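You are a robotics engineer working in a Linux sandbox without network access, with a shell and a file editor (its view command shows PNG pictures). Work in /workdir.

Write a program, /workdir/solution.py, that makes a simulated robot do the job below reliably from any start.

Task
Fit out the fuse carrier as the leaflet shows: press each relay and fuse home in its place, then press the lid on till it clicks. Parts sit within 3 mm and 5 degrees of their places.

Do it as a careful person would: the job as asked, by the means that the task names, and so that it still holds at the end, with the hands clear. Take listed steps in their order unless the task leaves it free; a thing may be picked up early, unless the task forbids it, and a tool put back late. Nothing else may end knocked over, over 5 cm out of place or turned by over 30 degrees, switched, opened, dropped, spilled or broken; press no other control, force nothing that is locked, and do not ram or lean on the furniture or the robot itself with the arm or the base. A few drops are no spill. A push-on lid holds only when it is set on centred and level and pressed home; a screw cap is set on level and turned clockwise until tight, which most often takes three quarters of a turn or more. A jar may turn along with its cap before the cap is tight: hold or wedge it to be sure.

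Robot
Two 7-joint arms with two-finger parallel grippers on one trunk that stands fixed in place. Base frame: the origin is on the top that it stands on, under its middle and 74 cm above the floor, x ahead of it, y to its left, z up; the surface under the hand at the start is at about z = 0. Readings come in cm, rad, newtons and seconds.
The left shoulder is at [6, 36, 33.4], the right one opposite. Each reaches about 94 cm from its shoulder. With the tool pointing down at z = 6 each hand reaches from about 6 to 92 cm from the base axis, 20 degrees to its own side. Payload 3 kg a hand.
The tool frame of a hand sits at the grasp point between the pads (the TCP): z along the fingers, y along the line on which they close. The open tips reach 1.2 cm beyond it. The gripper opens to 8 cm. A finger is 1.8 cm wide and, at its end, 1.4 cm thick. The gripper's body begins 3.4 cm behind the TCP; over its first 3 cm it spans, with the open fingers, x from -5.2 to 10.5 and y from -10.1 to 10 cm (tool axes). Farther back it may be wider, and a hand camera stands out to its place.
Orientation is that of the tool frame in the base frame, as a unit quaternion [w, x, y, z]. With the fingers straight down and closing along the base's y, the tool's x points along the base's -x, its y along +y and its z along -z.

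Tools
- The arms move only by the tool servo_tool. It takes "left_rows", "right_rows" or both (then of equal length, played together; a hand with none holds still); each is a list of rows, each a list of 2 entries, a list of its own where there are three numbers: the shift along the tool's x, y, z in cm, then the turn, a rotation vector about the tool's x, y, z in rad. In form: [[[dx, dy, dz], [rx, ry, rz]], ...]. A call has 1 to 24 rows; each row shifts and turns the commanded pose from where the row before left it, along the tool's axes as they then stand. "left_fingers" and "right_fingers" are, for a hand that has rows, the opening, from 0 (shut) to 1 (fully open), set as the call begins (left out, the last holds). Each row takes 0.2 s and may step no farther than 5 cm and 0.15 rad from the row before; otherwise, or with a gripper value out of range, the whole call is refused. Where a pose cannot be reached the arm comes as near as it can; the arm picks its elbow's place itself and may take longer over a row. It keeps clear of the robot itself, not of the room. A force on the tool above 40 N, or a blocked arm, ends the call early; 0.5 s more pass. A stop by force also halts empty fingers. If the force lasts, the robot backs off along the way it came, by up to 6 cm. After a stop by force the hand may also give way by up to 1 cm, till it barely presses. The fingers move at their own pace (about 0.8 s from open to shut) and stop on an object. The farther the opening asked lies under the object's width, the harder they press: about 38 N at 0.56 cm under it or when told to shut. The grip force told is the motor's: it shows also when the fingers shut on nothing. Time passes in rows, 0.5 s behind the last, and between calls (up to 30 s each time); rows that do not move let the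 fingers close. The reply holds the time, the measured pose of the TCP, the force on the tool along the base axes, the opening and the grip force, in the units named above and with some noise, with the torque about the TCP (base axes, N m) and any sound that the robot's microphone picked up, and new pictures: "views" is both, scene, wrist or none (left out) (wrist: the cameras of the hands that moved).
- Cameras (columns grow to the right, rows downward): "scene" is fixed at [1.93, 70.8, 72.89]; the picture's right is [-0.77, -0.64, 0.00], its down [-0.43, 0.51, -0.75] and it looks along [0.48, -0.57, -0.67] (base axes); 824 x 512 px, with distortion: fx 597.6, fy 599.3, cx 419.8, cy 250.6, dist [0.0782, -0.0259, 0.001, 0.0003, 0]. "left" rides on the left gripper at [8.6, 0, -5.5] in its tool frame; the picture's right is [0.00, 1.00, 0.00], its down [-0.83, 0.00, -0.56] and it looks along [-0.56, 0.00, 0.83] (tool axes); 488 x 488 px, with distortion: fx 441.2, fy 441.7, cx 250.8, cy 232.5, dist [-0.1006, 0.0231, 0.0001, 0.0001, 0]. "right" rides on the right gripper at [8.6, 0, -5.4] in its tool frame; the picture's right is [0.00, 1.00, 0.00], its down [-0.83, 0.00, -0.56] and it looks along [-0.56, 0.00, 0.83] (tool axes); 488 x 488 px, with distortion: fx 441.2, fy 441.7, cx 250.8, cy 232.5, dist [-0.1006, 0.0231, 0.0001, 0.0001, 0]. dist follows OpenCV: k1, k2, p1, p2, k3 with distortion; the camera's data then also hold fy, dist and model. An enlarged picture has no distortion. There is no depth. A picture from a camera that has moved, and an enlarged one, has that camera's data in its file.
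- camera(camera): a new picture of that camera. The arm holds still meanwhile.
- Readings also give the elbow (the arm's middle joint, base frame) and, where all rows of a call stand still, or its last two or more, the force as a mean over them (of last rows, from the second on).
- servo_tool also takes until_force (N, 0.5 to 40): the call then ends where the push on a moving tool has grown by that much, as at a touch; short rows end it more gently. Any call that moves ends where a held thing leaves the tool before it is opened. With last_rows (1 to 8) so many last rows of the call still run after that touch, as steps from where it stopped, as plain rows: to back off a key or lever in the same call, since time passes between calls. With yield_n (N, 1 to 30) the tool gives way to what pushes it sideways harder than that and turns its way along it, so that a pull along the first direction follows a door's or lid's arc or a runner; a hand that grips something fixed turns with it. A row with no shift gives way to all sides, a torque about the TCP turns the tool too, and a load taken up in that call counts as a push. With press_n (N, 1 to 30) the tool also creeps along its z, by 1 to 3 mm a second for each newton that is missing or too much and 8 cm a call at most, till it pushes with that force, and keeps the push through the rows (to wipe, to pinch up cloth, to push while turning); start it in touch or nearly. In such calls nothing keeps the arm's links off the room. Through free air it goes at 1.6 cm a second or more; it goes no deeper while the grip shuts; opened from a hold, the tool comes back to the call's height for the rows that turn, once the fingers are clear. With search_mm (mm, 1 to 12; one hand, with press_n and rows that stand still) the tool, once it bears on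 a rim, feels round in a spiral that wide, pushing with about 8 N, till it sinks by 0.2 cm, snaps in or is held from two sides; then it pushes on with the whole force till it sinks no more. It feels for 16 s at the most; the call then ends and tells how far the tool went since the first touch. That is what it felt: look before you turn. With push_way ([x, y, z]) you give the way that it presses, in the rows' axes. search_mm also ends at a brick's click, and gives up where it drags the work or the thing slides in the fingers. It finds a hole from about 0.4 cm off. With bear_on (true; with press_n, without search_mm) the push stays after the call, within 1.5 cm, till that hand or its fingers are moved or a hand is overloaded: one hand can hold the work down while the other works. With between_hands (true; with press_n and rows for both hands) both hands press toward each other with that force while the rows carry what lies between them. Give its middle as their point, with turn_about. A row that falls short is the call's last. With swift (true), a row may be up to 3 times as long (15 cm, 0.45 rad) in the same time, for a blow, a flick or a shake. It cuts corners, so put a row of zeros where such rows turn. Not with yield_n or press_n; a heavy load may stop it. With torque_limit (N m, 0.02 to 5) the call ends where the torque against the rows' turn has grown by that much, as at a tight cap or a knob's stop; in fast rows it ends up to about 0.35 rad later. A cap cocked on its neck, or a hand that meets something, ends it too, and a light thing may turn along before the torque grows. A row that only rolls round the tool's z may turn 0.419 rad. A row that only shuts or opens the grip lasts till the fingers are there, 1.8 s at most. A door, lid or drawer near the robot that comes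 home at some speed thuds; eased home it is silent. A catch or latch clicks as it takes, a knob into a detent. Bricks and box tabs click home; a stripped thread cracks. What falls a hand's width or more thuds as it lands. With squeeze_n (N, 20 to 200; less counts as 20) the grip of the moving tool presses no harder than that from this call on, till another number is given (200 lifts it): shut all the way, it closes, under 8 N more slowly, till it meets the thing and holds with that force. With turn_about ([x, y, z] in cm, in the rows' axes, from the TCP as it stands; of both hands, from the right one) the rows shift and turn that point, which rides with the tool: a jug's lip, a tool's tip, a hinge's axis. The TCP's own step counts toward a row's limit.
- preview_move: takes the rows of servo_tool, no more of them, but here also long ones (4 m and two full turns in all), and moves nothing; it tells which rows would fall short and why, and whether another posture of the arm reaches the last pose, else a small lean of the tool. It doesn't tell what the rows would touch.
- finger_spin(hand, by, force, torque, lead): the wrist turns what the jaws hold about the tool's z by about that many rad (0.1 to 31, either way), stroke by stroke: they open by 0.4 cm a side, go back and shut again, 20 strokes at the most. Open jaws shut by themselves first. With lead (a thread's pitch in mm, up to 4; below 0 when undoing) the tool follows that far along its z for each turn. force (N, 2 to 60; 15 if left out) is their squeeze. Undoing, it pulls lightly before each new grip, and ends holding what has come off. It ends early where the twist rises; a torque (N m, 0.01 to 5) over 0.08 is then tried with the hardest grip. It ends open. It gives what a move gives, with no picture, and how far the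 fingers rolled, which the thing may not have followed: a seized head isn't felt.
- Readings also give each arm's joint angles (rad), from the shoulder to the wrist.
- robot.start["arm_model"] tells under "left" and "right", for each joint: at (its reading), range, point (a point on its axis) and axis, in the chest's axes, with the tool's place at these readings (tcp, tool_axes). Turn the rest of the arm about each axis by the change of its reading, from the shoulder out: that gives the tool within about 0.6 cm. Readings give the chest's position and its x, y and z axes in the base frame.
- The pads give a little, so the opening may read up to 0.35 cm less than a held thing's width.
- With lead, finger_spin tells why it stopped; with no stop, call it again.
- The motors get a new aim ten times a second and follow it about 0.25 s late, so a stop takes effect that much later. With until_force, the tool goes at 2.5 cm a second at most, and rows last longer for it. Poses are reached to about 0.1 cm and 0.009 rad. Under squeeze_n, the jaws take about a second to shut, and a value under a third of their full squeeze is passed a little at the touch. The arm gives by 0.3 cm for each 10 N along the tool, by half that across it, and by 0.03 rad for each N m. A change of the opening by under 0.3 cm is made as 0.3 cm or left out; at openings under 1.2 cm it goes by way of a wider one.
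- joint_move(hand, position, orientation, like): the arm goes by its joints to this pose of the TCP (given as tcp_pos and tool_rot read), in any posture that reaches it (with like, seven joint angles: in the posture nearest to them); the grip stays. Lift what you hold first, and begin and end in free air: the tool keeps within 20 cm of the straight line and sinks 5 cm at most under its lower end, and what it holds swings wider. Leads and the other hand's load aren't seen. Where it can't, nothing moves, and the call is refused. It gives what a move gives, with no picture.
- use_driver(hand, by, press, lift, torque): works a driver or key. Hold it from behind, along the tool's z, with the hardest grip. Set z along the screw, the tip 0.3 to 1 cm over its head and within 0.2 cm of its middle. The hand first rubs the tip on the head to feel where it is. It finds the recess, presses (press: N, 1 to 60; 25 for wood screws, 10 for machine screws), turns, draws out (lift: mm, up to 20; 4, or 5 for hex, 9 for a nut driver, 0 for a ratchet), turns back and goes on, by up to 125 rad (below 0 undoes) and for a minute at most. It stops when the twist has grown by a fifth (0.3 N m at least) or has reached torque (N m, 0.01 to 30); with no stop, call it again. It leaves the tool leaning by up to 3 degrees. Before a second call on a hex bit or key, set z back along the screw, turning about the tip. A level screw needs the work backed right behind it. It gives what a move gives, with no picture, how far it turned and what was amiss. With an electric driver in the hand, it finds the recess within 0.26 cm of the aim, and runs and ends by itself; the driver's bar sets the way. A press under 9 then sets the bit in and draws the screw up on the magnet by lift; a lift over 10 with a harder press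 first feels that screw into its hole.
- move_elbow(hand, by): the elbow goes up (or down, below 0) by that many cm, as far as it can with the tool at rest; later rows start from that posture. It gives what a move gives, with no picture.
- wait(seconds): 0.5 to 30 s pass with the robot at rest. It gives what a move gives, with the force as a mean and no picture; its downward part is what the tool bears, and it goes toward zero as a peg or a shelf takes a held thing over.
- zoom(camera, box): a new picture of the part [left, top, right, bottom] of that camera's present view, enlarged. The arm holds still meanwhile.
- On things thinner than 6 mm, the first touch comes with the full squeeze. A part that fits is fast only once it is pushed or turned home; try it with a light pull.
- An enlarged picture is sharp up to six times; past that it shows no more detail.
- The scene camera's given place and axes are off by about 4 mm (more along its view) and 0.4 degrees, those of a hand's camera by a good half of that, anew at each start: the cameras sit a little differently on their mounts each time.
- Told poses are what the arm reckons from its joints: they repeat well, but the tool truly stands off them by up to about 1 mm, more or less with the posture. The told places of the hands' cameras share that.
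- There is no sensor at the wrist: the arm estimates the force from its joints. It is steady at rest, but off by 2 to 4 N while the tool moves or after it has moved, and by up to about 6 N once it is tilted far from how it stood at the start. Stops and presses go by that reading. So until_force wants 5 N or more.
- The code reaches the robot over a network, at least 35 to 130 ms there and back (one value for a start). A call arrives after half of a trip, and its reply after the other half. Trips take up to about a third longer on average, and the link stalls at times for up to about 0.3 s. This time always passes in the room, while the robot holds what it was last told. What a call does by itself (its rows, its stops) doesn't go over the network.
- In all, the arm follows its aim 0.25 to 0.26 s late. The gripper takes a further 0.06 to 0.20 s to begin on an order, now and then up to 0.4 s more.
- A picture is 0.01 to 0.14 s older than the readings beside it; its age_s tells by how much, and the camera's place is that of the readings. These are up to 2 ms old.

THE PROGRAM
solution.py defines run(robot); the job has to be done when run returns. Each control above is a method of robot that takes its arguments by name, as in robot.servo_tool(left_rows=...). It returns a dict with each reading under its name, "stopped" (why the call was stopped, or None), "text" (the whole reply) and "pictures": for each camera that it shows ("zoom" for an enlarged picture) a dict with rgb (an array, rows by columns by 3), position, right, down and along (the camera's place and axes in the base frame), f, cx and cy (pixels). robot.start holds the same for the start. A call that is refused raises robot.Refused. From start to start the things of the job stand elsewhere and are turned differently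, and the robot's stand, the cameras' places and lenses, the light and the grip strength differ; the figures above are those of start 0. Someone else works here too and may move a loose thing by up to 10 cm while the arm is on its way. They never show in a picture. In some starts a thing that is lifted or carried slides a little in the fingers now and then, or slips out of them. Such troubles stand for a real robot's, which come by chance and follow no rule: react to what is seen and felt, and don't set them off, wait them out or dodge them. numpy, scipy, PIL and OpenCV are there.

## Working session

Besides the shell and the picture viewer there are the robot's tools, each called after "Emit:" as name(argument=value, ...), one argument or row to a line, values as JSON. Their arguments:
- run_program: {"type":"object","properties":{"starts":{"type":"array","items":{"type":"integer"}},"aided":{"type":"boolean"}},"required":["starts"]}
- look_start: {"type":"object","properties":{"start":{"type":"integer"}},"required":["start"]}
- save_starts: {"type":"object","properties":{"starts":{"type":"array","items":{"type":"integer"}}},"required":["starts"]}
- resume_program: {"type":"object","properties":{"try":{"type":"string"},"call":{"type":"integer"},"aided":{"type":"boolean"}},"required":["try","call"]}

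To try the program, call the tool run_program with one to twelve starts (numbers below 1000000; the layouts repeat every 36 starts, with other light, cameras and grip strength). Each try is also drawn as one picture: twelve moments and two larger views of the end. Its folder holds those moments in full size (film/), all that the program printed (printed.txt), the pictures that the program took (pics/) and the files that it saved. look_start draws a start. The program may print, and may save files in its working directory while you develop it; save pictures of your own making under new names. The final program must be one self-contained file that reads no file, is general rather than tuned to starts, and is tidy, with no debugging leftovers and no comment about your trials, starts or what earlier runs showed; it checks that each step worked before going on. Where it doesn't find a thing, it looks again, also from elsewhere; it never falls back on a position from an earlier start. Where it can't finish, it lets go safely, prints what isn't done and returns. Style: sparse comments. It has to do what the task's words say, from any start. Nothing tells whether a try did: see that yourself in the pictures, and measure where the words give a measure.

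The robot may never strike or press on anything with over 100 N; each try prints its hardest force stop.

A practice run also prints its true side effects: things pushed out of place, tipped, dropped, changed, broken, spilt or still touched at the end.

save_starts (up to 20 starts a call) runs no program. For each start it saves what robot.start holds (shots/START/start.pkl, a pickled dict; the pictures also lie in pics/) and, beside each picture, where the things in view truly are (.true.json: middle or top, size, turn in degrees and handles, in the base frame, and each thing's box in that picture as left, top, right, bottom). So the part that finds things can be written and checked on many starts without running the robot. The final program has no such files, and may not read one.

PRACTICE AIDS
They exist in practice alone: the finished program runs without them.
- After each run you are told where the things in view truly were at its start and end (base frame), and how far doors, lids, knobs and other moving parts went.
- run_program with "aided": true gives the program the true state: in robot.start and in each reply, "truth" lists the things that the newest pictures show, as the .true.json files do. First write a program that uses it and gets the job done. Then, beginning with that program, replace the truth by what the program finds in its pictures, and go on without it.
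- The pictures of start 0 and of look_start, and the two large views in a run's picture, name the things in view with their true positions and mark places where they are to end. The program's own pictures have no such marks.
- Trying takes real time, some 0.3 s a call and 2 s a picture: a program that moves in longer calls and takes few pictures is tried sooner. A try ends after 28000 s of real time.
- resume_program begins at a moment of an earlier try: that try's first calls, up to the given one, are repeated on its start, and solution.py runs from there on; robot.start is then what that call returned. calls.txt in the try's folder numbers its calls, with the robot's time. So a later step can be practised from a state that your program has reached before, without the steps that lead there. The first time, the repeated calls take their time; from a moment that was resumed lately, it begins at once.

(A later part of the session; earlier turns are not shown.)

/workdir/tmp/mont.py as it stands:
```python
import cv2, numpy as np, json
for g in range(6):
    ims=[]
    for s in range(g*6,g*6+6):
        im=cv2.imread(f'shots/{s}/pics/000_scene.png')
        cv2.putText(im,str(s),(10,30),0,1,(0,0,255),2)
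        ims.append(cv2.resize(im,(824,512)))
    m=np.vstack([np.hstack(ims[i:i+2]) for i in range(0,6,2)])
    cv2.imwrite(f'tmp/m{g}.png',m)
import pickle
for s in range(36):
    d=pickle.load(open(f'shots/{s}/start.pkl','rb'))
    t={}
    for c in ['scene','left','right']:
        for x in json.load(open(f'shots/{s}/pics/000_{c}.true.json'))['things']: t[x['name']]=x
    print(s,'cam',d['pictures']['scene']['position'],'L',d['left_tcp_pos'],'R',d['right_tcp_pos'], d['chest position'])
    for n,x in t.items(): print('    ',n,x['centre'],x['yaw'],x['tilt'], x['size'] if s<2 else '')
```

View /workdir/tmp/m0.png

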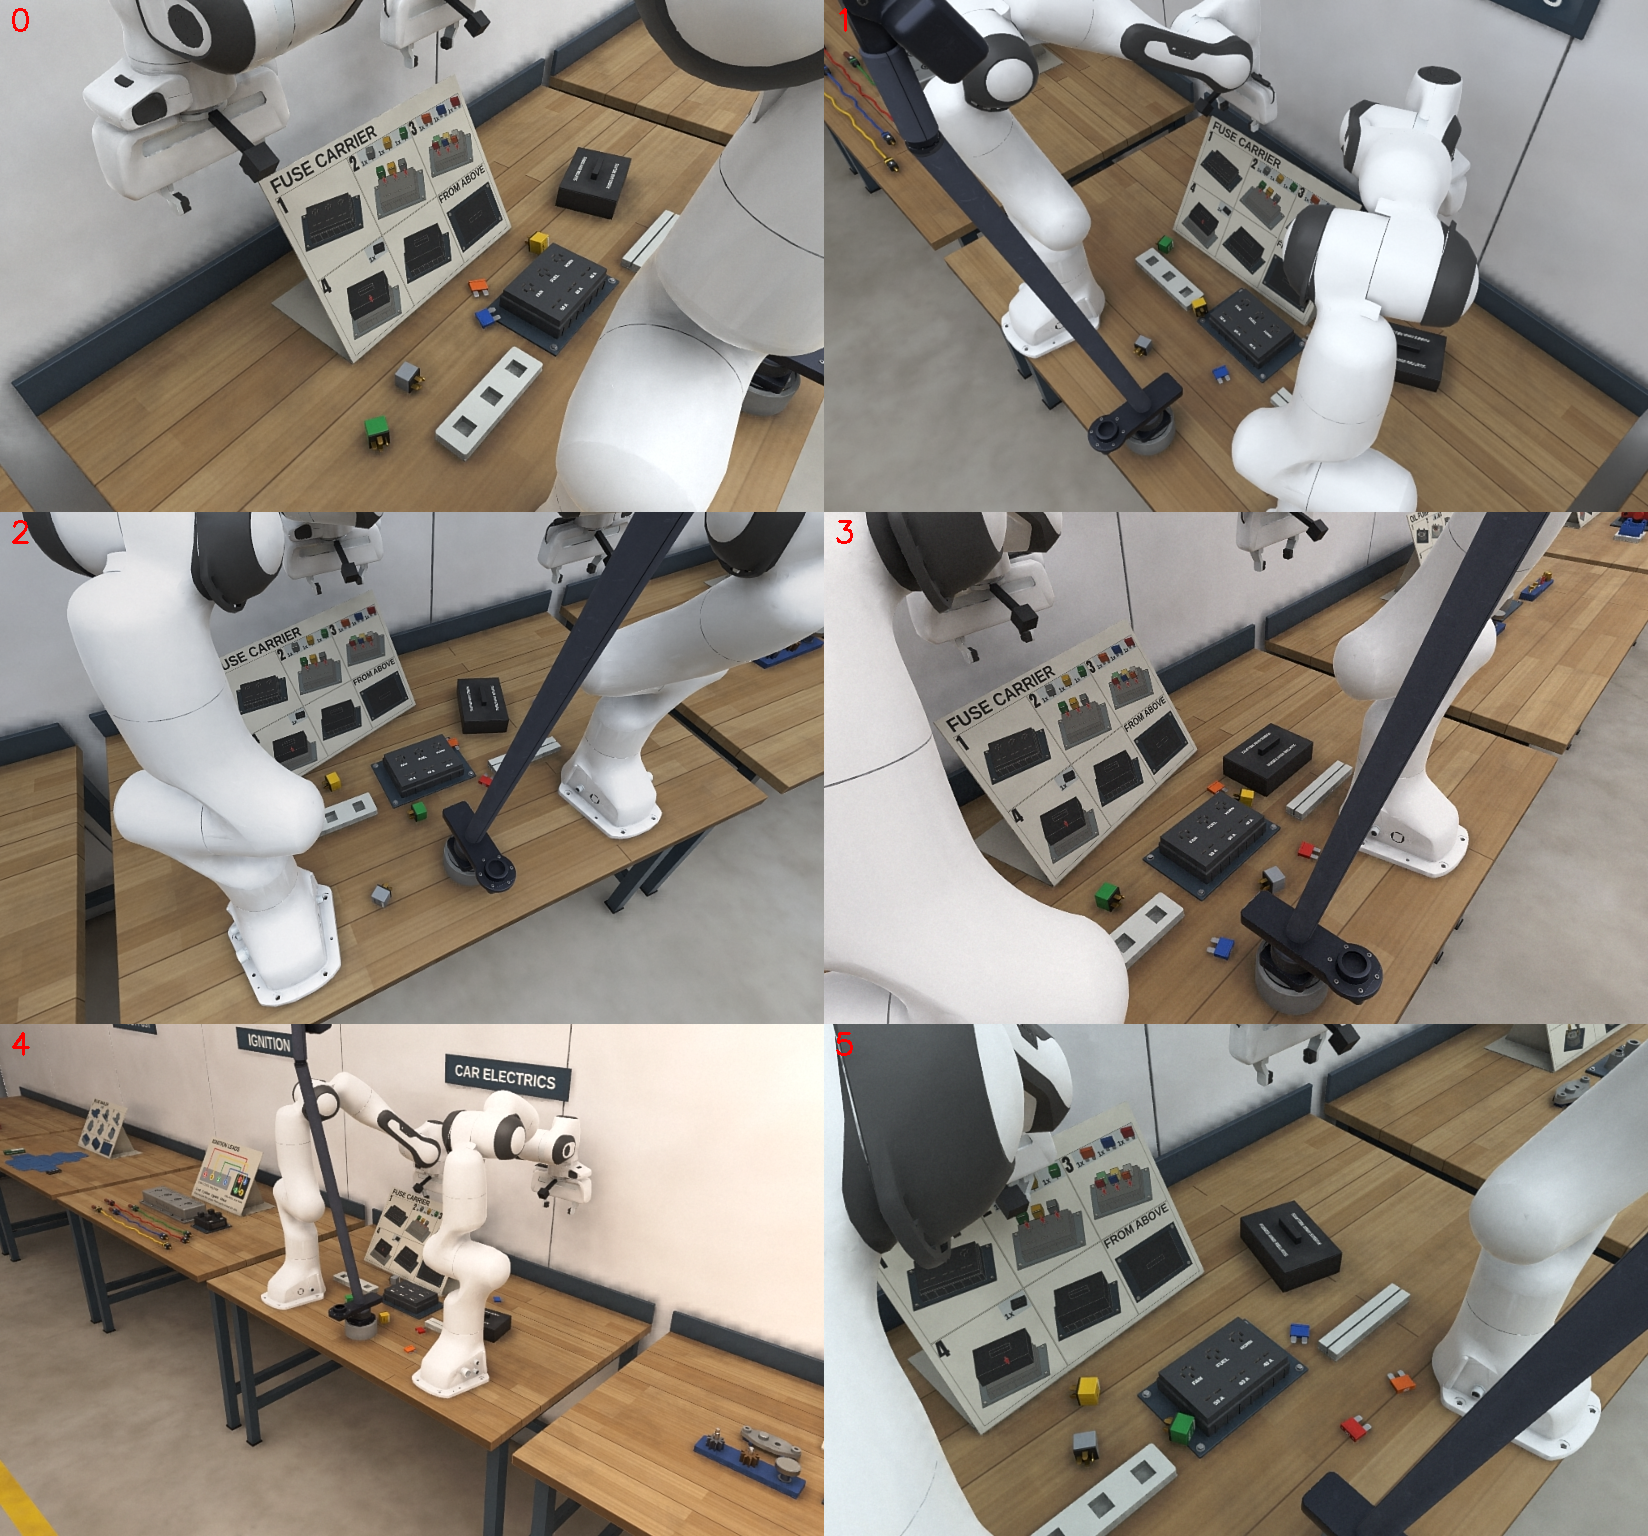

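```bash
cd /workdir; python3 tmp/mont.py | tail -n +150
```

```text
     blue maxi fuse [19.6, 11.6, 0.4] -141.0 87 
     fuse carrier lid [35.8, -19.4, 3.1] -171.0 0 
     leaflet [56.6, 16.3, 13.3] -103.0 0 
18 cam [-26.98  20.86  84.56] L [66.25, 5.32, 27.07] R [44.12, -48.88, 33.49] [-0.01, 0.01, 33.4]
     green fan relay [14.1, -13.5, 1.4] 118.0 90 
     yellow fuel relay [32.0, 5.0, 1.7] 90.0 84 
     grey horn relay [11.1, 16.5, 1.4] 81.0 90 
     blue maxi fuse [19.5, -13.5, 0.4] 61.0 87 
     orange maxi fuse [17.2, -6.1, 0.4] -39.0 87 
     fuse carrier lid [43.2, -32.5, 3.1] -54.0 0 
     leaflet [51.3, 1.6, 13.3] -73.0 0 
19 cam [ -7.06   9.44 141.68] L [57.26, 37.23, 27.42] R [66.94, -18.19, 35.39] [0.0, 0.01, 33.41]
     green fan relay [35.4, 14.6, 1.7] 90.0 95 
     yellow fuel relay [43.3, 12.4, 1.4] 11.0 90 
     grey horn relay [13.8, 22.4, 1.4] -161.0 90 
     red maxi fuse [7.5, -7.0, 0.4] 89.0 87 
     blue maxi fuse [16.4, -0.4, 0.4] -104.0 87 
     orange maxi fuse [37.3, -4.3, 0.8] -6.0 86 
     fuse carrier lid [36.8, -27.0, 3.1] 47.0 0 
     leaflet [59.2, 4.8, 13.3] -89.0 0 
20 cam [ -3.7    4.86 102.25] L [58.08, 4.37, 34.17] R [45.97, -43.99, 35.44] [0.01, -0.01, 33.4]
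     green fan relay [12.8, -3.3, 1.4] -175.0 90 
     yellow fuel relay [5.0, 20.6, 1.4] 139.0 90 
     grey horn relay [16.6, 7.7, 1.4] 130.0 90 
     red maxi fuse [27.8, -13.5, 0.7] -56.0 94 
     blue maxi fuse [35.3, -2.1, 0.4] 134.0 87 
     orange maxi fuse [11.1, -14.9, 0.4] 101.0 87 
     fuse carrier lid [33.2, -35.7, 3.1] 12.0 0 
     leaflet [49.6, 5.6, 13.3] -88.0 0 
21 cam [ -1.97   8.25 106.49] L [64.53, 15.5, 32.6] R [52.87, -31.18, 35.45] [0.0, -0.02, 33.39]
     green fan relay [36.5, -9.9, 1.4] 159.0 90 
     yellow fuel relay [32.7, 29.2, 1.4] -179.0 90 
     grey horn relay [16.8, 7.1, 1.7] -180.0 86 
     red maxi fuse [26.1, -39.0, 0.4] 54.0 87 
     blue maxi fuse [10.0, 3.9, 0.4] -70.0 87 
     orange maxi fuse [32.9, -16.7, 0.4] -57.0 87 
     fuse carrier lid [44.6, -22.9, 3.1] -76.0 0 
     leaflet [51.6, 10.9, 13.3] -92.0 0 
22 cam [ -6.36   6.25 106.96] L [51.24, 16.65, 33.05] R [46.03, -23.3, 33.3] [-0.0, 0.01, 33.4]
     green fan relay [17.2, 12.3, 1.4] -11.0 90 
     yellow fuel relay [32.6, 19.6, 1.4] -90.0 90 
     grey horn relay [20.9, 27.5, 1.4] -118.0 90 
     red maxi fuse [22.2, -17.3, 0.7] -135.0 95 
     blue maxi fuse [37.3, -11.8, 0.8] 169.0 90 
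     orange maxi fuse [43.6, -15.1, 0.4] -135.0 87 
     fuse carrier lid [40.2, -43.4, 3.1] -97.0 0 
     leaflet [50.8, 12.8, 13.3] -92.0 0 
23 cam [-9.68 -0.12 89.16] L [61.02, 21.68, 31.87] R [52.26, -24.78, 27.49] [0.01, -0.01, 33.41]
     green fan relay [9.3, 8.0, 1.4] -153.0 90 
     yellow fuel relay [16.3, 2.1, 1.4] -64.0 90 
     grey horn relay [20.3, 28.9, 1.4] -7.0 90 
     red maxi fuse [35.9, -17.1, 1.3] -2.0 124 
     blue maxi fuse [12.3, -10.4, 0.4] 167.0 87 
     orange maxi fuse [22.6, -5.9, 0.5] -87.0 93 
     fuse carrier lid [46.7, -36.5, 3.1] 140.0 0 
     leaflet [53.8, 4.0, 13.3] -83.0 0 
24 cam [-18.01  11.26 140.98] L [56.94, -6.77, 25.93] R [44.47, -54.0, 30.4] [-0.0, -0.01, 33.39]
     green fan relay [11.2, 14.3, 1.4] -141.0 90 
     yellow fuel relay [45.2, 9.5, 1.4] -1.0 90 
     grey horn relay [36.9, -3.1, 1.4] 174.0 90 
     red maxi fuse [37.8, -34.8, 0.4] 180.0 87 
     blue maxi fuse [37.8, -12.8, 0.7] 4.0 88 
     orange maxi fuse [22.7, -21.9, 0.8] -170.0 90 
     fuse carrier lid [44.3, -51.4, 3.1] 154.0 0 
     leaflet [54.6, -16.6, 13.3] -97.0 0 
25 cam [-10.19  36.2   84.52] L [54.83, 14.33, 27.74] R [58.1, -37.31, 30.22] [-0.0, 0.0, 33.4]
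     green fan relay [28.5, 19.9, 1.4] -56.0 90 
     yellow fuel relay [11.7, -0.9, 1.4] 153.0 90 
     grey horn relay [15.3, 6.3, 1.4] -172.0 90 
     red maxi fuse [27.6, -21.4, 0.4] 57.0 87 
     blue maxi fuse [22.4, -16.8, 0.9] -95.0 87 
     orange maxi fuse [33.5, -44.9, 0.4] -112.0 87 
     fuse carrier lid [44.5, -31.4, 3.1] 115.0 0 
     leaflet [46.7, 3.8, 13.3] -83.0 0 
26 cam [-32.82 -71.64  94.59] L [50.66, 44.15, 30.4] R [62.17, -3.11, 29.83] [0.0, -0.01, 33.41]
     green fan relay [29.3, 50.3, 1.4] -154.0 90 
     yellow fuel relay [11.4, 7.2, 1.4] 109.0 90 
     grey horn relay [16.6, 16.7, 1.4] -86.0 90 
     blue maxi fuse [15.6, -19.5, 0.4] 162.0 87 
     fuse carrier lid [47.0, -14.7, 3.1] 110.0 0 
     leaflet [47.3, 27.0, 13.3] -87.0 0 
27 cam [-30.2  -53.81  85.94] L [58.11, 10.57, 30.15] R [57.34, -36.03, 30.12] [0.0, 0.01, 33.39]
     green fan relay [9.5, 24.9, 1.4] -10.0 90 
     yellow fuel relay [10.7, -9.3, 1.4] -149.0 90 
     grey horn relay [19.9, 9.2, 1.9] 77.0 106 
     blue maxi fuse [1.7, -14.7, 0.4] 90.0 87 
     fuse carrier lid [42.4, -29.8, 3.1] -11.0 0 
     leaflet [48.2, 11.0, 13.3] -89.0 0 
28 cam [-82.05 -82.92 132.81] L [60.41, 31.84, 35.02] R [55.86, -8.28, 35.32] [-0.01, -0.01, 33.38]
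     green fan relay [37.8, 20.6, 1.4] -44.0 90 
     yellow fuel relay [17.5, 17.9, 1.4] -1.0 90 
     grey horn relay [10.3, 20.5, 1.4] -91.0 90 
     red maxi fuse [27.1, -37.7, 0.4] -166.0 87 
     blue maxi fuse [17.5, -1.9, 0.4] 178.0 87 
     orange maxi fuse [8.1, -16.2, 0.4] -9.0 87 
     fuse carrier lid [39.2, -20.8, 3.1] -106.0 0 
     leaflet [56.2, 15.3, 13.3] -102.0 0 
29 cam [-29.21 -35.01  85.91] L [50.77, 32.32, 34.12] R [52.1, -11.92, 35.49] [-0.0, -0.0, 33.4]
     green fan relay [34.8, 28.5, 1.4] -145.0 90 
     grey horn relay [37.2, 19.0, 1.4] 165.0 90 
     red maxi fuse [11.6, -4.8, 0.4] -112.0 87 
     blue maxi fuse [11.6, -15.4, 0.4] -178.0 87 
     orange maxi fuse [22.7, 5.3, 0.8] -23.0 92 
     fuse carrier lid [41.0, -20.2, 3.1] 17.0 0 
     leaflet [54.3, 13.4, 13.3] -99.0 0 
30 cam [-24.86  31.32  83.94] L [56.68, 18.94, 28.49] R [45.45, -17.0, 33.48] [0.0, 0.0, 33.39]
     green fan relay [28.3, 14.1, 1.4] 66.0 90 
     yellow fuel relay [7.5, 15.8, 1.4] -47.0 90 
     grey horn relay [10.7, 22.3, 1.4] 30.0 90 
     blue maxi fuse [11.0, -17.8, 0.4] 142.0 87 
     orange maxi fuse [11.2, -5.6, 0.4] -1.0 87 
     fuse carrier lid [41.9, -22.9, 3.1] 7.0 0 
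     leaflet [50.8, 12.4, 13.3] -77.0 0 
31 cam [ -3.49   1.45 100.75] L [61.13, 3.73, 30.43] R [52.0, -46.62, 28.62] [0.0, 0.0, 33.4]
     green fan relay [18.1, 4.8, 1.4] -63.0 90 
     yellow fuel relay [10.7, 15.9, 1.4] -82.0 90 
     grey horn relay [16.5, 11.0, 1.4] -110.0 90 
     red maxi fuse [37.0, -38.5, 0.4] -62.0 87 
     blue maxi fuse [22.0, -10.6, 0.6] 46.0 78 
     orange maxi fuse [42.6, -5.6, 0.4] -113.0 87 
     fuse carrier lid [48.0, -36.4, 3.1] 80.0 0 
     leaflet [56.1, -0.3, 13.3] -87.0 0 
32 cam [ -7.36 -34.02  86.81] L [49.22, 26.64, 25.51] R [52.07, -13.74, 25.92] [-0.0, 0.02, 33.41]
     green fan relay [22.7, 23.9, 1.8] 178.0 104 
     yellow fuel relay [31.9, 1.9, 1.8] -90.0 99 
     grey horn relay [38.1, 12.7, 1.6] 0.0 77 
     red maxi fuse [17.4, 5.3, 0.4] -20.0 87 
     blue maxi fuse [30.5, -4.5, 0.4] -173.0 87 
     orange maxi fuse [15.9, -16.6, 0.4] -168.0 87 
     fuse carrier lid [35.5, -18.5, 3.1] 66.0 0 
     leaflet [53.2, 22.9, 13.3] -86.0 0 
33 cam [ -4.15  -8.85 105.98] L [56.56, 16.65, 28.31] R [53.83, -25.3, 31.07] [0.0, 0.01, 33.39]
     green fan relay [30.7, 13.0, 1.4] 168.0 90 
     yellow fuel relay [3.9, 20.2, 1.4] -155.0 90 
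     grey horn relay [10.2, 6.1, 1.4] -9.0 90 
     red maxi fuse [7.9, -16.6, 0.4] 85.0 87 
     blue maxi fuse [32.2, 8.1, 0.4] 51.0 87 
     orange maxi fuse [14.7, -9.3, 0.4] -156.0 87 
     fuse carrier lid [38.1, -34.7, 3.1] 126.0 0 
     leaflet [48.2, 5.4, 13.3] -92.0 0 
34 cam [-10.75  -2.79  88.83] L [61.71, 9.53, 33.57] R [49.82, -45.12, 25.97] [0.0, 0.01, 33.4]
     green fan relay [17.2, -4.5, 1.7] -180.0 85 
     yellow fuel relay [8.8, 22.9, 1.4] -121.0 90 
     grey horn relay [21.3, 16.4, 2.5] -134.0 0 
     red maxi fuse [11.6, -12.6, 0.4] 16.0 87 
     blue maxi fuse [32.7, -6.1, 0.7] -166.0 84 
     orange maxi fuse [11.5, -3.4, 0.4] 34.0 87 
     fuse carrier lid [31.6, -43.7, 3.1] 127.0 0 
     leaflet [51.4, -1.8, 13.3] -105.0 0 
35 cam [  1.22  15.9  107.11] L [51.12, 39.74, 35.35] R [64.87, -17.85, 28.9] [-0.0, -0.0, 33.42]
     green fan relay [37.1, 30.9, 1.4] 68.0 90 
     yellow fuel relay [14.5, 21.9, 1.4] -80.0 90 
     grey horn relay [36.4, 40.8, 1.4] 75.0 90 
     red maxi fuse [39.4, -13.0, 0.4] 108.0 87 
     blue maxi fuse [12.3, -18.2, 0.4] -47.0 87 
     orange maxi fuse [42.6, -2.6, 0.4] -92.0 87 
     fuse carrier lid [37.3, -26.9, 3.1] -120.0 0 
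     leaflet [54.4, 12.3, 13.3] -90.0 0 
```

View /workdir/tmp/m1.png

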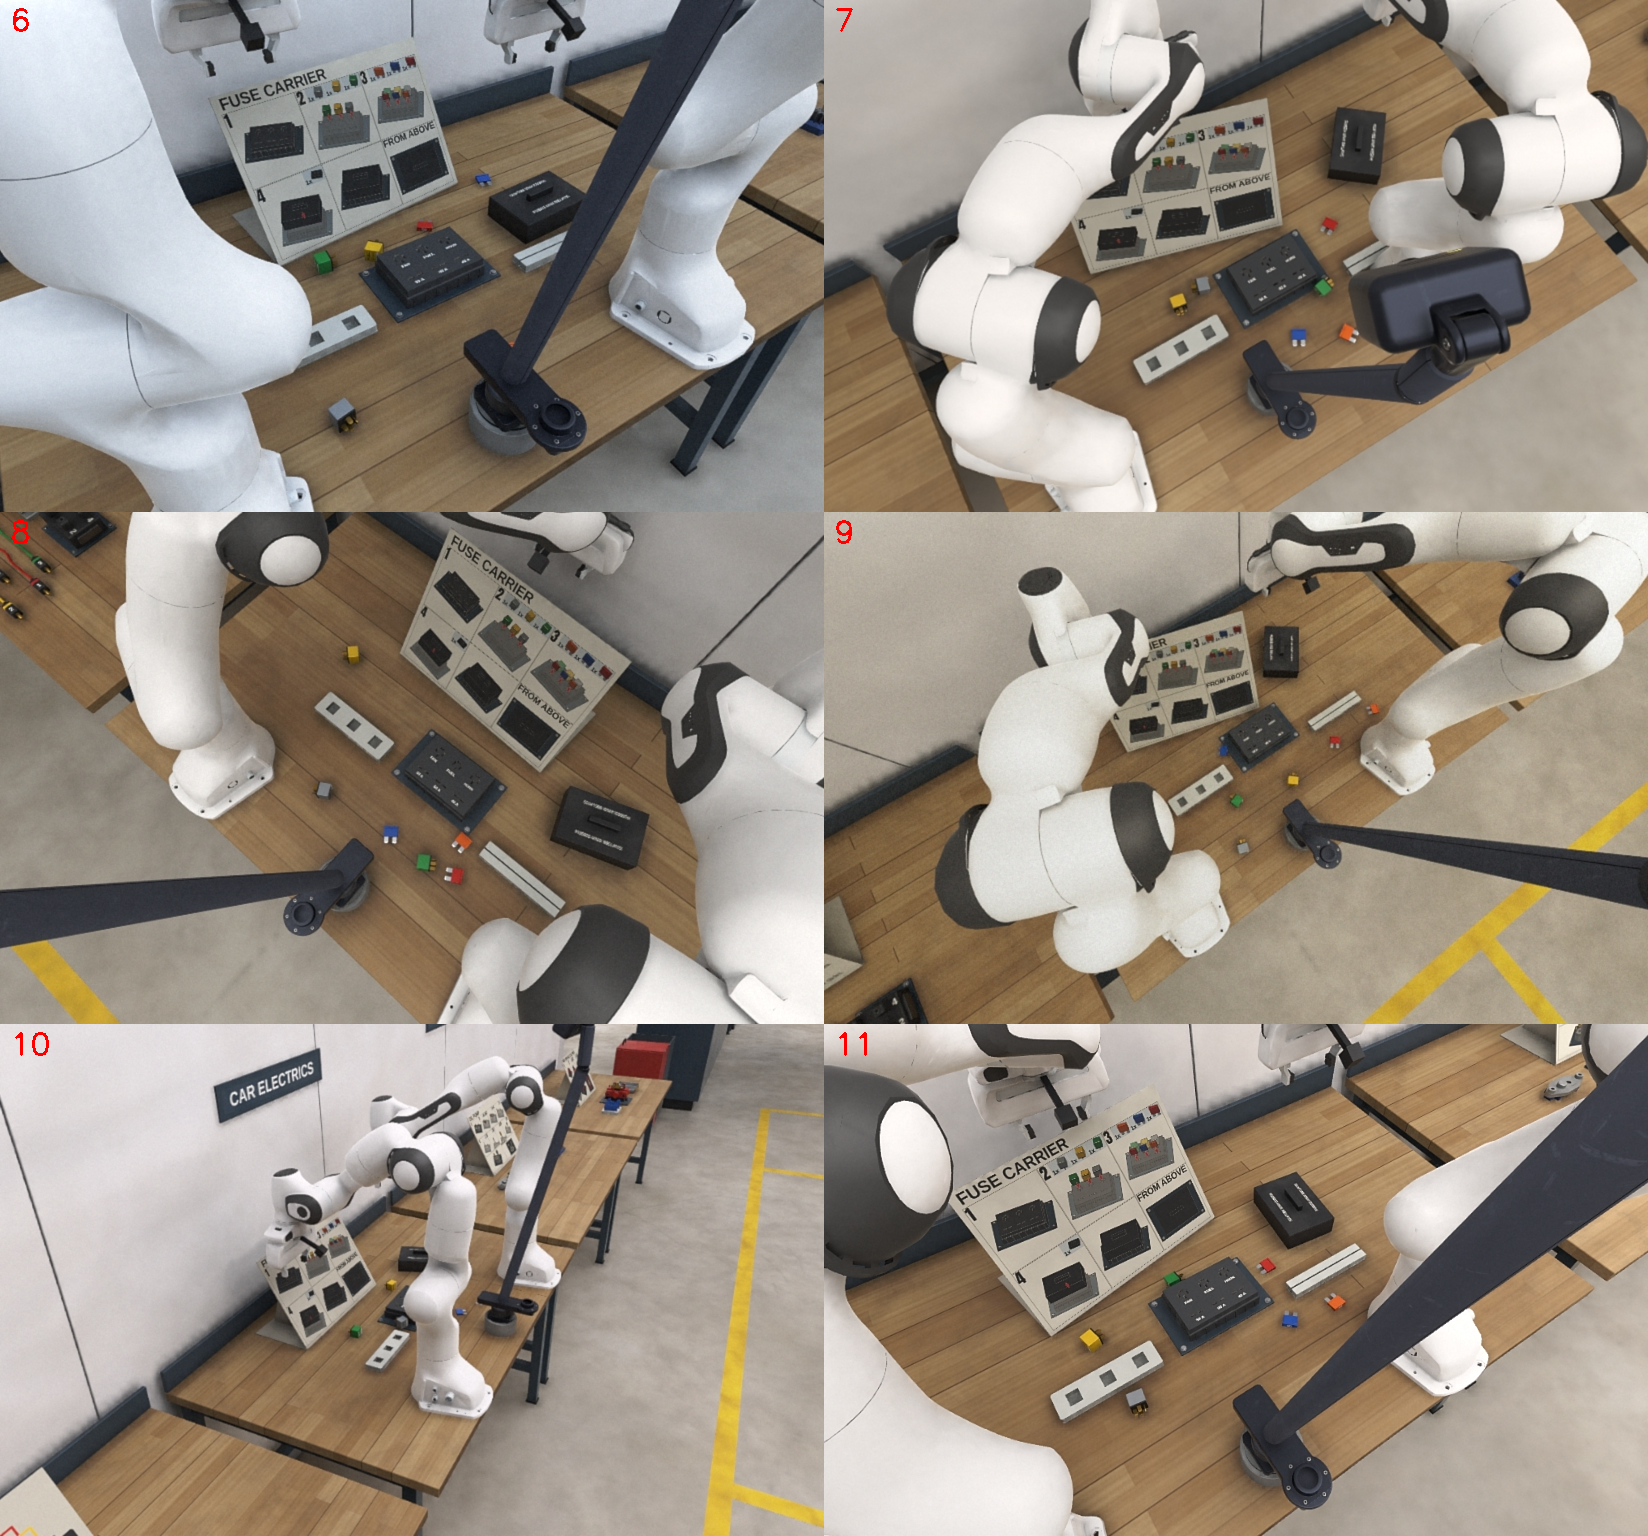

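View /workdir/tmp/m2.png

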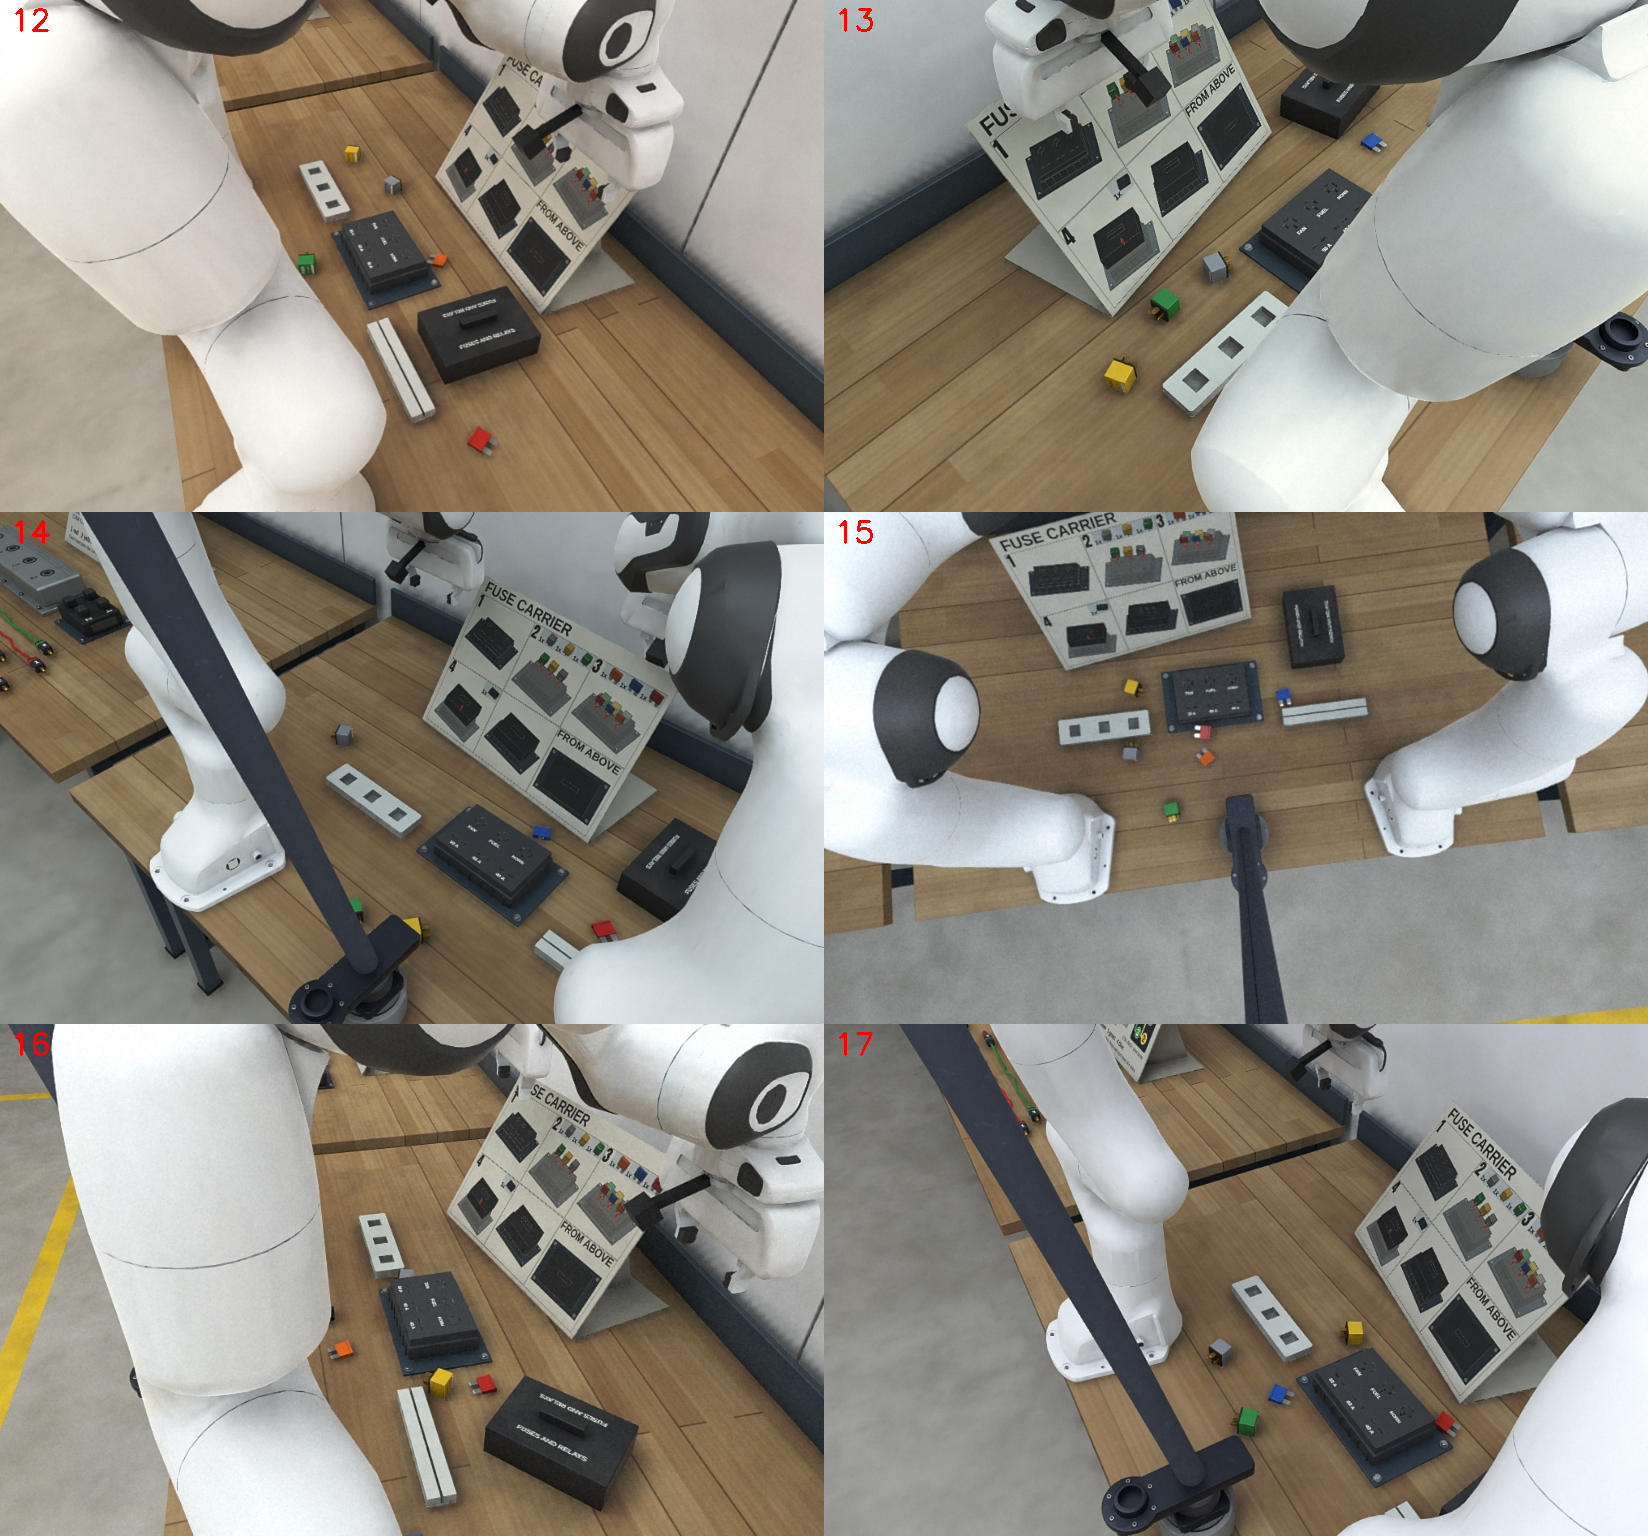

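```bash
cd /workdir; mkdir -p dev; cat > dev/lib0.py <<'E'
import numpy as np, pickle
from scipy.spatial.transform import Rotation as Rot
np.set_printoptions(precision=3, suppress=True, linewidth=160)
def quat_R(q): return Rot.from_quat([q[1],q[2],q[3],q[0]]).as_matrix()
def R_quat(R):
    q=Rot.from_matrix(R).as_quat(); return [float(q[3]),float(q[0]),float(q[1]),float(q[2])]
def rv(v): return Rot.from_rotvec(v).as_matrix()
def logR(R): return Rot.from_matrix(R).as_rotvec()
DOWN=np.diag([-1.,1,-1])
def down(yaw=0,pitch=0,roll=0):
    return rv([0,0,np.radians(yaw)])@DOWN@rv([0,np.radians(pitch),0])@rv([np.radians(roll),0,0])
class Bot:
    def __init__(s,robot):
        s.r=robot; s.last=dict(robot.start); s.log=[]
    def upd(s,o):
        s.last.update(o); return o
    def pose(s,h): return np.array(s.last[h+'_tcp_pos'],float),quat_R(s.last[h+'_tool_rot'])
    def rows(s,h,p,R,step=4.,turn=.14,frm=None):
        p0,R0=frm or s.pose(h)
        w=logR(R0.T@R); n=max(1,int(np.ceil(max(np.linalg.norm(p-p0)/step,np.linalg.norm(w)/turn))))
        out=[]
        for i in range(n):
            Ri=R0@rv(w*i/n)
            out.append([(Ri.T@(p-p0)/n).tolist(),(w/n).tolist()])
        return out
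    def move(s,h,p,R=None,step=4.,turn=.14,fingers=None,**kw):
        p=np.array(p,float)
        if R is None: R=s.pose(h)[1]
        rows=s.rows(h,p,R,step,turn)
        for i in range(0,len(rows),24):
            a={h+'_rows':rows[i:i+24]}
            if fingers is not None: a[h+'_fingers']=fingers
            o=s.upd(s.r.servo_tool(**a,**kw))
            if o['stopped']: print('STOP',o['stopped']); break
        pp,RR=s.pose(h)
        print(h,'at',pp,'err',pp-p,'rot',np.degrees(logR(RR@R.T)),'q',np.array(s.last[h+'_joint angles']),'F',s.last[h+'_force'],'gap',s.last[h+'_finger_gap'],'t',s.last['time_s'])
        return o
    def grip(s,h,g,**kw):
        o=s.upd(s.r.servo_tool(**{h+'_rows':[[[0,0,0],[0,0,0]]],h+'_fingers':g},**kw))
        print(h,'gap',o[h+'_finger_gap'],o[h+'_finger_force'])
        return o
    def pic(s,c,tag='',box=None):
        o=s.r.zoom(camera=c,box=box) if box else s.r.camera(camera=c)
        s.upd(o)
        p=o['pictures']['zoom' if box else c]
        s.log.append(dict(tag=tag,cam=c,pic=p,state={k:v for k,v in s.last.items() if k not in('pictures','arm_model')}))
        return p
    def save(s): pickle.dump(s.log,open('log.pkl','wb'))
E
cat > dev/e1.py <<'E'
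def run(robot):
    b=Bot(robot)
    b.move('right',[45,-30,34],down(0))
    o=b.move('left',[36,25,34],down(0)); print(o['text']); print(o.keys())
    b.move('left',[36,14,30],down(0,-30))
    b.pic('left','leaflet')
    o=robot.camera(camera='left'); print(o['text'], o.keys())
    b.pic('left','z',[0,150,244,394])
    b.pic('left','z',[122,150,366,394])
    b.move('left',[26,4,24],down(0,34))
    b.pic('left','carrier')
    b.pic('left','z',[122,122,366,366])
    b.move('left',[30,4,14],down(0,15))
    b.pic('left','carrier')
    b.pic('left','z',[122,122,366,366])
    b.move('left',[26,25,24],down(0,34))
    b.pic('left','rack')
    b.move('left',[36,35,30],down(0,0))
    b.move('right',[28,-20,24],down(0,34))
    b.pic('right','rack2')
    b.pic('scene')
    b.save()
E
cat dev/lib0.py dev/e1.py > solution.py
```

```text
(no output)
```

Emit:
run_program(
  starts=[0],
  aided=true,
)

```text
start 0: the program ran to its end; ended at 16 s after 19 calls; force stops 0; side effects: none; picture: runs/004_start0/film.png
truly, at the start (base frame, cm): green fan relay middle [34.0, 41.1, 1.4], turned -33.0 degrees; yellow fuel relay middle [38.8, -5.7, 1.5], turned 0.0 degrees; grey horn relay middle [36.6, 31.5, 1.4], turned 9.0 degrees; blue maxi fuse middle [35.3, 14.1, 0.8], turned 153.0 degrees; orange maxi fuse middle [40.4, 9.5, 0.4], turned 52.0 degrees; fuse carrier lid middle [39.6, -28.3, 3.1], turned 106.0 degrees; leaflet middle [55.0, 13.4, 13.3], turned -90.0 degrees
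truly, at the end (base frame, cm): green fan relay middle [34.0, 41.1, 1.4], turned -33.0 degrees; yellow fuel relay middle [38.8, -5.7, 1.5], turned 0.0 degrees; grey horn relay middle [36.6, 31.5, 1.4], turned 9.0 degrees; red maxi fuse middle [15.4, -21.6, 0.4], turned -87.0 degrees; blue maxi fuse middle [35.3, 14.1, 0.8], turned 153.0 degrees; orange maxi fuse middle [40.4, 9.5, 0.4], turned 52.0 degrees; fuse carrier lid middle [39.6, -28.3, 3.1], turned 106.0 degrees; leaflet middle [55.0, 13.4, 13.3], turned -90.0 degrees
536 -0.513 -0.351  2.531 -0.188  1.103  0.312] F [1.9, -0.8, -1.1] gap 7.99 t 2.3
left at [36.05 24.98 34.04] err [ 0.05 -0.02  0.04] rot [0.115 0.    0.   ] q [ 0.072 -0.768  0.251  2.716  0.185  1.185  0.185] F [1.7, 1.3, -0.7] gap 7.99 t 4.5
time_s: 4.5
left_tcp_pos: [36.05, 24.98, 34.04]
left_tool_rot: [0.0, 0.0, 1.0, 0.001]
left_force: [1.7, 1.3, -0.7]
left_ft_torque: [0.1, 0.16, 0.1]
left_finger_gap: 7.99
left_finger_force: 0.0
left_joint angles: [0.072, -0.768, 0.251, 2.716, 0.185, 1.185, 0.185]
left_elbow: [-10.3, 35.09, 61.71]
right_tcp_pos: [44.93, -30.0, 34.02]
right_tool_rot: [0.0, 0.0, 1.0, 0.0]
right_force: [1.5, -1.0, -0.9]
right_ft_torque: [0.16, 0.39, 0.06]
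right_finger_gap: 7.99
right_finger_force: 0.0
right_joint angles: [0.536, -0.511, -0.351, 2.529, -0.188, 1.105, 0.312]
right_elbow: [0.0, -42.91, 64.79]
left joints allow a turn about the tool's z of: [4.887, -2.443]
chest position: [-0.0, 0.01, 33.39]
chest axes: [[1.0, 0.0001, 0.0], [-0.0001, 1.0, 0.0], [0.0, 0.0, 1.0]]
dict_keys(['stopped', 'text', 'time_s', 'left_tcp_pos', 'left_tool_rot', 'left_force', 'left_ft_torque', 'left_finger_gap', 'left_finger_force', 'left_joint angles', 'left_elbow', 'right_tcp_pos', 'right_tool_rot', 'right_force', 'right_ft_torque', 'right_finger_gap', 'right_finger_force', 'right_joint angles', 'right_elbow', "left joints allow a turn about the tool's z of", 'chest position', 'chest axes', 'truth', 'pictures'])
left at [35.9  13.98 30.05] err [-0.1  -0.02  0.05] rot [-0.251  0.093  0.051] q [ 0.164 -0.836  0.681  2.943  0.279  0.517  0.548] F [0.7, 0.0, 1.3] gap 7.99 t 5.9
taken dict_keys(['stopped', 'text', 'taken', 'truth', 'pictures'])
left at [26.07  4.04 24.  ] err [0.07 0.04 0.  ] rot [ 0.11  -0.064 -0.033] q [ 0.251 -0.162  0.555  2.464  0.508  1.307  0.524] F [-1.2, 0.6, -0.5] gap 7.99 t 8.7
left at [30.05  3.92 14.  ] err [ 0.05 -0.08  0.  ] rot [0.144 0.401 0.212] q [0.255 0.019 0.614 2.599 0.293 0.726 0.635] F [-0.2, 1.0, 1.6] gap 7.99 t 10.2
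left at [25.97 25.06 23.86] err [-0.03  0.06 -0.14] rot [-0.581 -0.645  0.058] q [ 0.061 -0.539  0.284  2.805  0.298  1.443  0.134] F [0.2, -0.7, -0.4] gap 7.99 t 12.2
left at [36.07 34.92 30.04] err [ 0.07 -0.08  0.04] rot [ 0.458  0.573 -0.344] q [-0.091 -0.78   0.129  2.838  0.094  1.093 -0.047] F [0.1, -0.8, 0.6] gap 7.99 t 14.0
right at [ 27.97 -20.06  24.06] err [-0.03 -0.06  0.06] rot [-0.033 -0.174 -0.11 ] q [ 0.695 -0.398 -0.239  2.704  0.182  1.356  0.415] F [2.8, -0.2, -2.0] gap 7.99 t 15.8
```

```bash
cd /workdir; ls runs/004_start0 runs/004_start0/pics; cat runs/004_start0/calls.txt | cut -c1-200; cat > tmp/mo.py <<'E'
import cv2,sys,numpy as np
def mont(files,out,cols=3,size=None):
    ims=[cv2.imread(f) if isinstance(f,str) else f for f in files]
    H=max(i.shape[0] for i in ims) if size is None else size
    ims=[cv2.resize(i,(int(i.shape[1]*H/i.shape[0]),H),interpolation=cv2.INTER_AREA) for i in ims]
    W=max(i.shape[1] for i in ims)
    ims=[np.pad(i,((0,0),(0,W-i.shape[1]),(0,0))) for i in ims]
    while len(ims)%cols: ims.append(ims[0]*0)
    cv2.imwrite(out,np.vstack([np.hstack(ims[i:i+cols]) for i in range(0,len(ims),cols)]))
if __name__=='__main__':
    mont(sys.argv[4:],sys.argv[1],int(sys.argv[2]),int(sys.argv[3]))
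E
python3 tmp/mo.py tmp/a.png 3 488 runs/004_start0/pics/*left.png runs/004_start0/pics/*right.png; python3 tmp/mo.py tmp/b.png 2 700 runs/004_start0/pics/*zoom*.png; cat runs/004_start0/pics/*zoom*.json
```

```text
runs/004_start0:
calls.txt
film
film.png
log.pkl
pics
printed.txt
solution.py

runs/004_start0/pics:
000_left.json
000_left.png
000_right.json
000_right.png
000_scene.json
000_scene.png
005_left.json
005_left.png
006_left.json
006_left.png
007_zoom.json
007_zoom.png
008_zoom.json
008_zoom.png
010_left.json
010_left.png
011_zoom.json
011_zoom.png
013_left.json
013_left.png
014_zoom.json
014_zoom.png
017_left.json
017_left.png
020_right.json
020_right.png
021_scene.json
021_scene.png
1 2.3 s servo_tool
2 4.5 s servo_tool
3 5.9 s servo_tool
4 6.0 s camera
5 6.1 s camera
6 6.3 s zoom
7 6.4 s zoom
8 8.7 s servo_tool
9 8.9 s camera
10 9.0 s zoom
11 10.2 s servo_tool
12 10.3 s camera
13 10.4 s zoom
14 12.2 s servo_tool
15 12.3 s camera
16 14.0 s servo_tool
17 15.8 s servo_tool
18 15.9 s camera
19 16.1 s camera
{"position": [25.71, 13.91, 30.54], "right": [0.0011, 1.0, -0.006], "down": [0.4369, 0.005, 0.8995], "along": [0.8996, -0.0037, -0.4369], "f": 842.0, "cx": 500.9, "cy": 164.4, "age_s": 0.113}{"position": [25.71, 13.92, 30.56], "right": [0.0015, 1.0, -0.0063], "down": [0.4373, 0.005, 0.8993], "along": [0.8993, -0.0042, -0.4373], "f": 864.0, "cx": 257.7, "cy": 164.1, "age_s": 0.119}{"position": [21.97, 3.93, 33.37], "right": [-0.0005, 1.0, 0.0014], "down": [1.0, 0.0005, 0.0061], "along": [0.0061, 0.0014, -1.0], "f": 867.8, "cx": 257.7, "cy": 220.6, "age_s": 0.117}{"position": [23.19, 3.82, 21.57], "right": [-0.0025, 1.0, 0.0019], "down": [0.9461, 0.0017, 0.324], "along": [0.324, 0.0026, -0.9461], "f": 867.8, "cx": 257.7, "cy": 220.6, "age_s": 0.11}
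```

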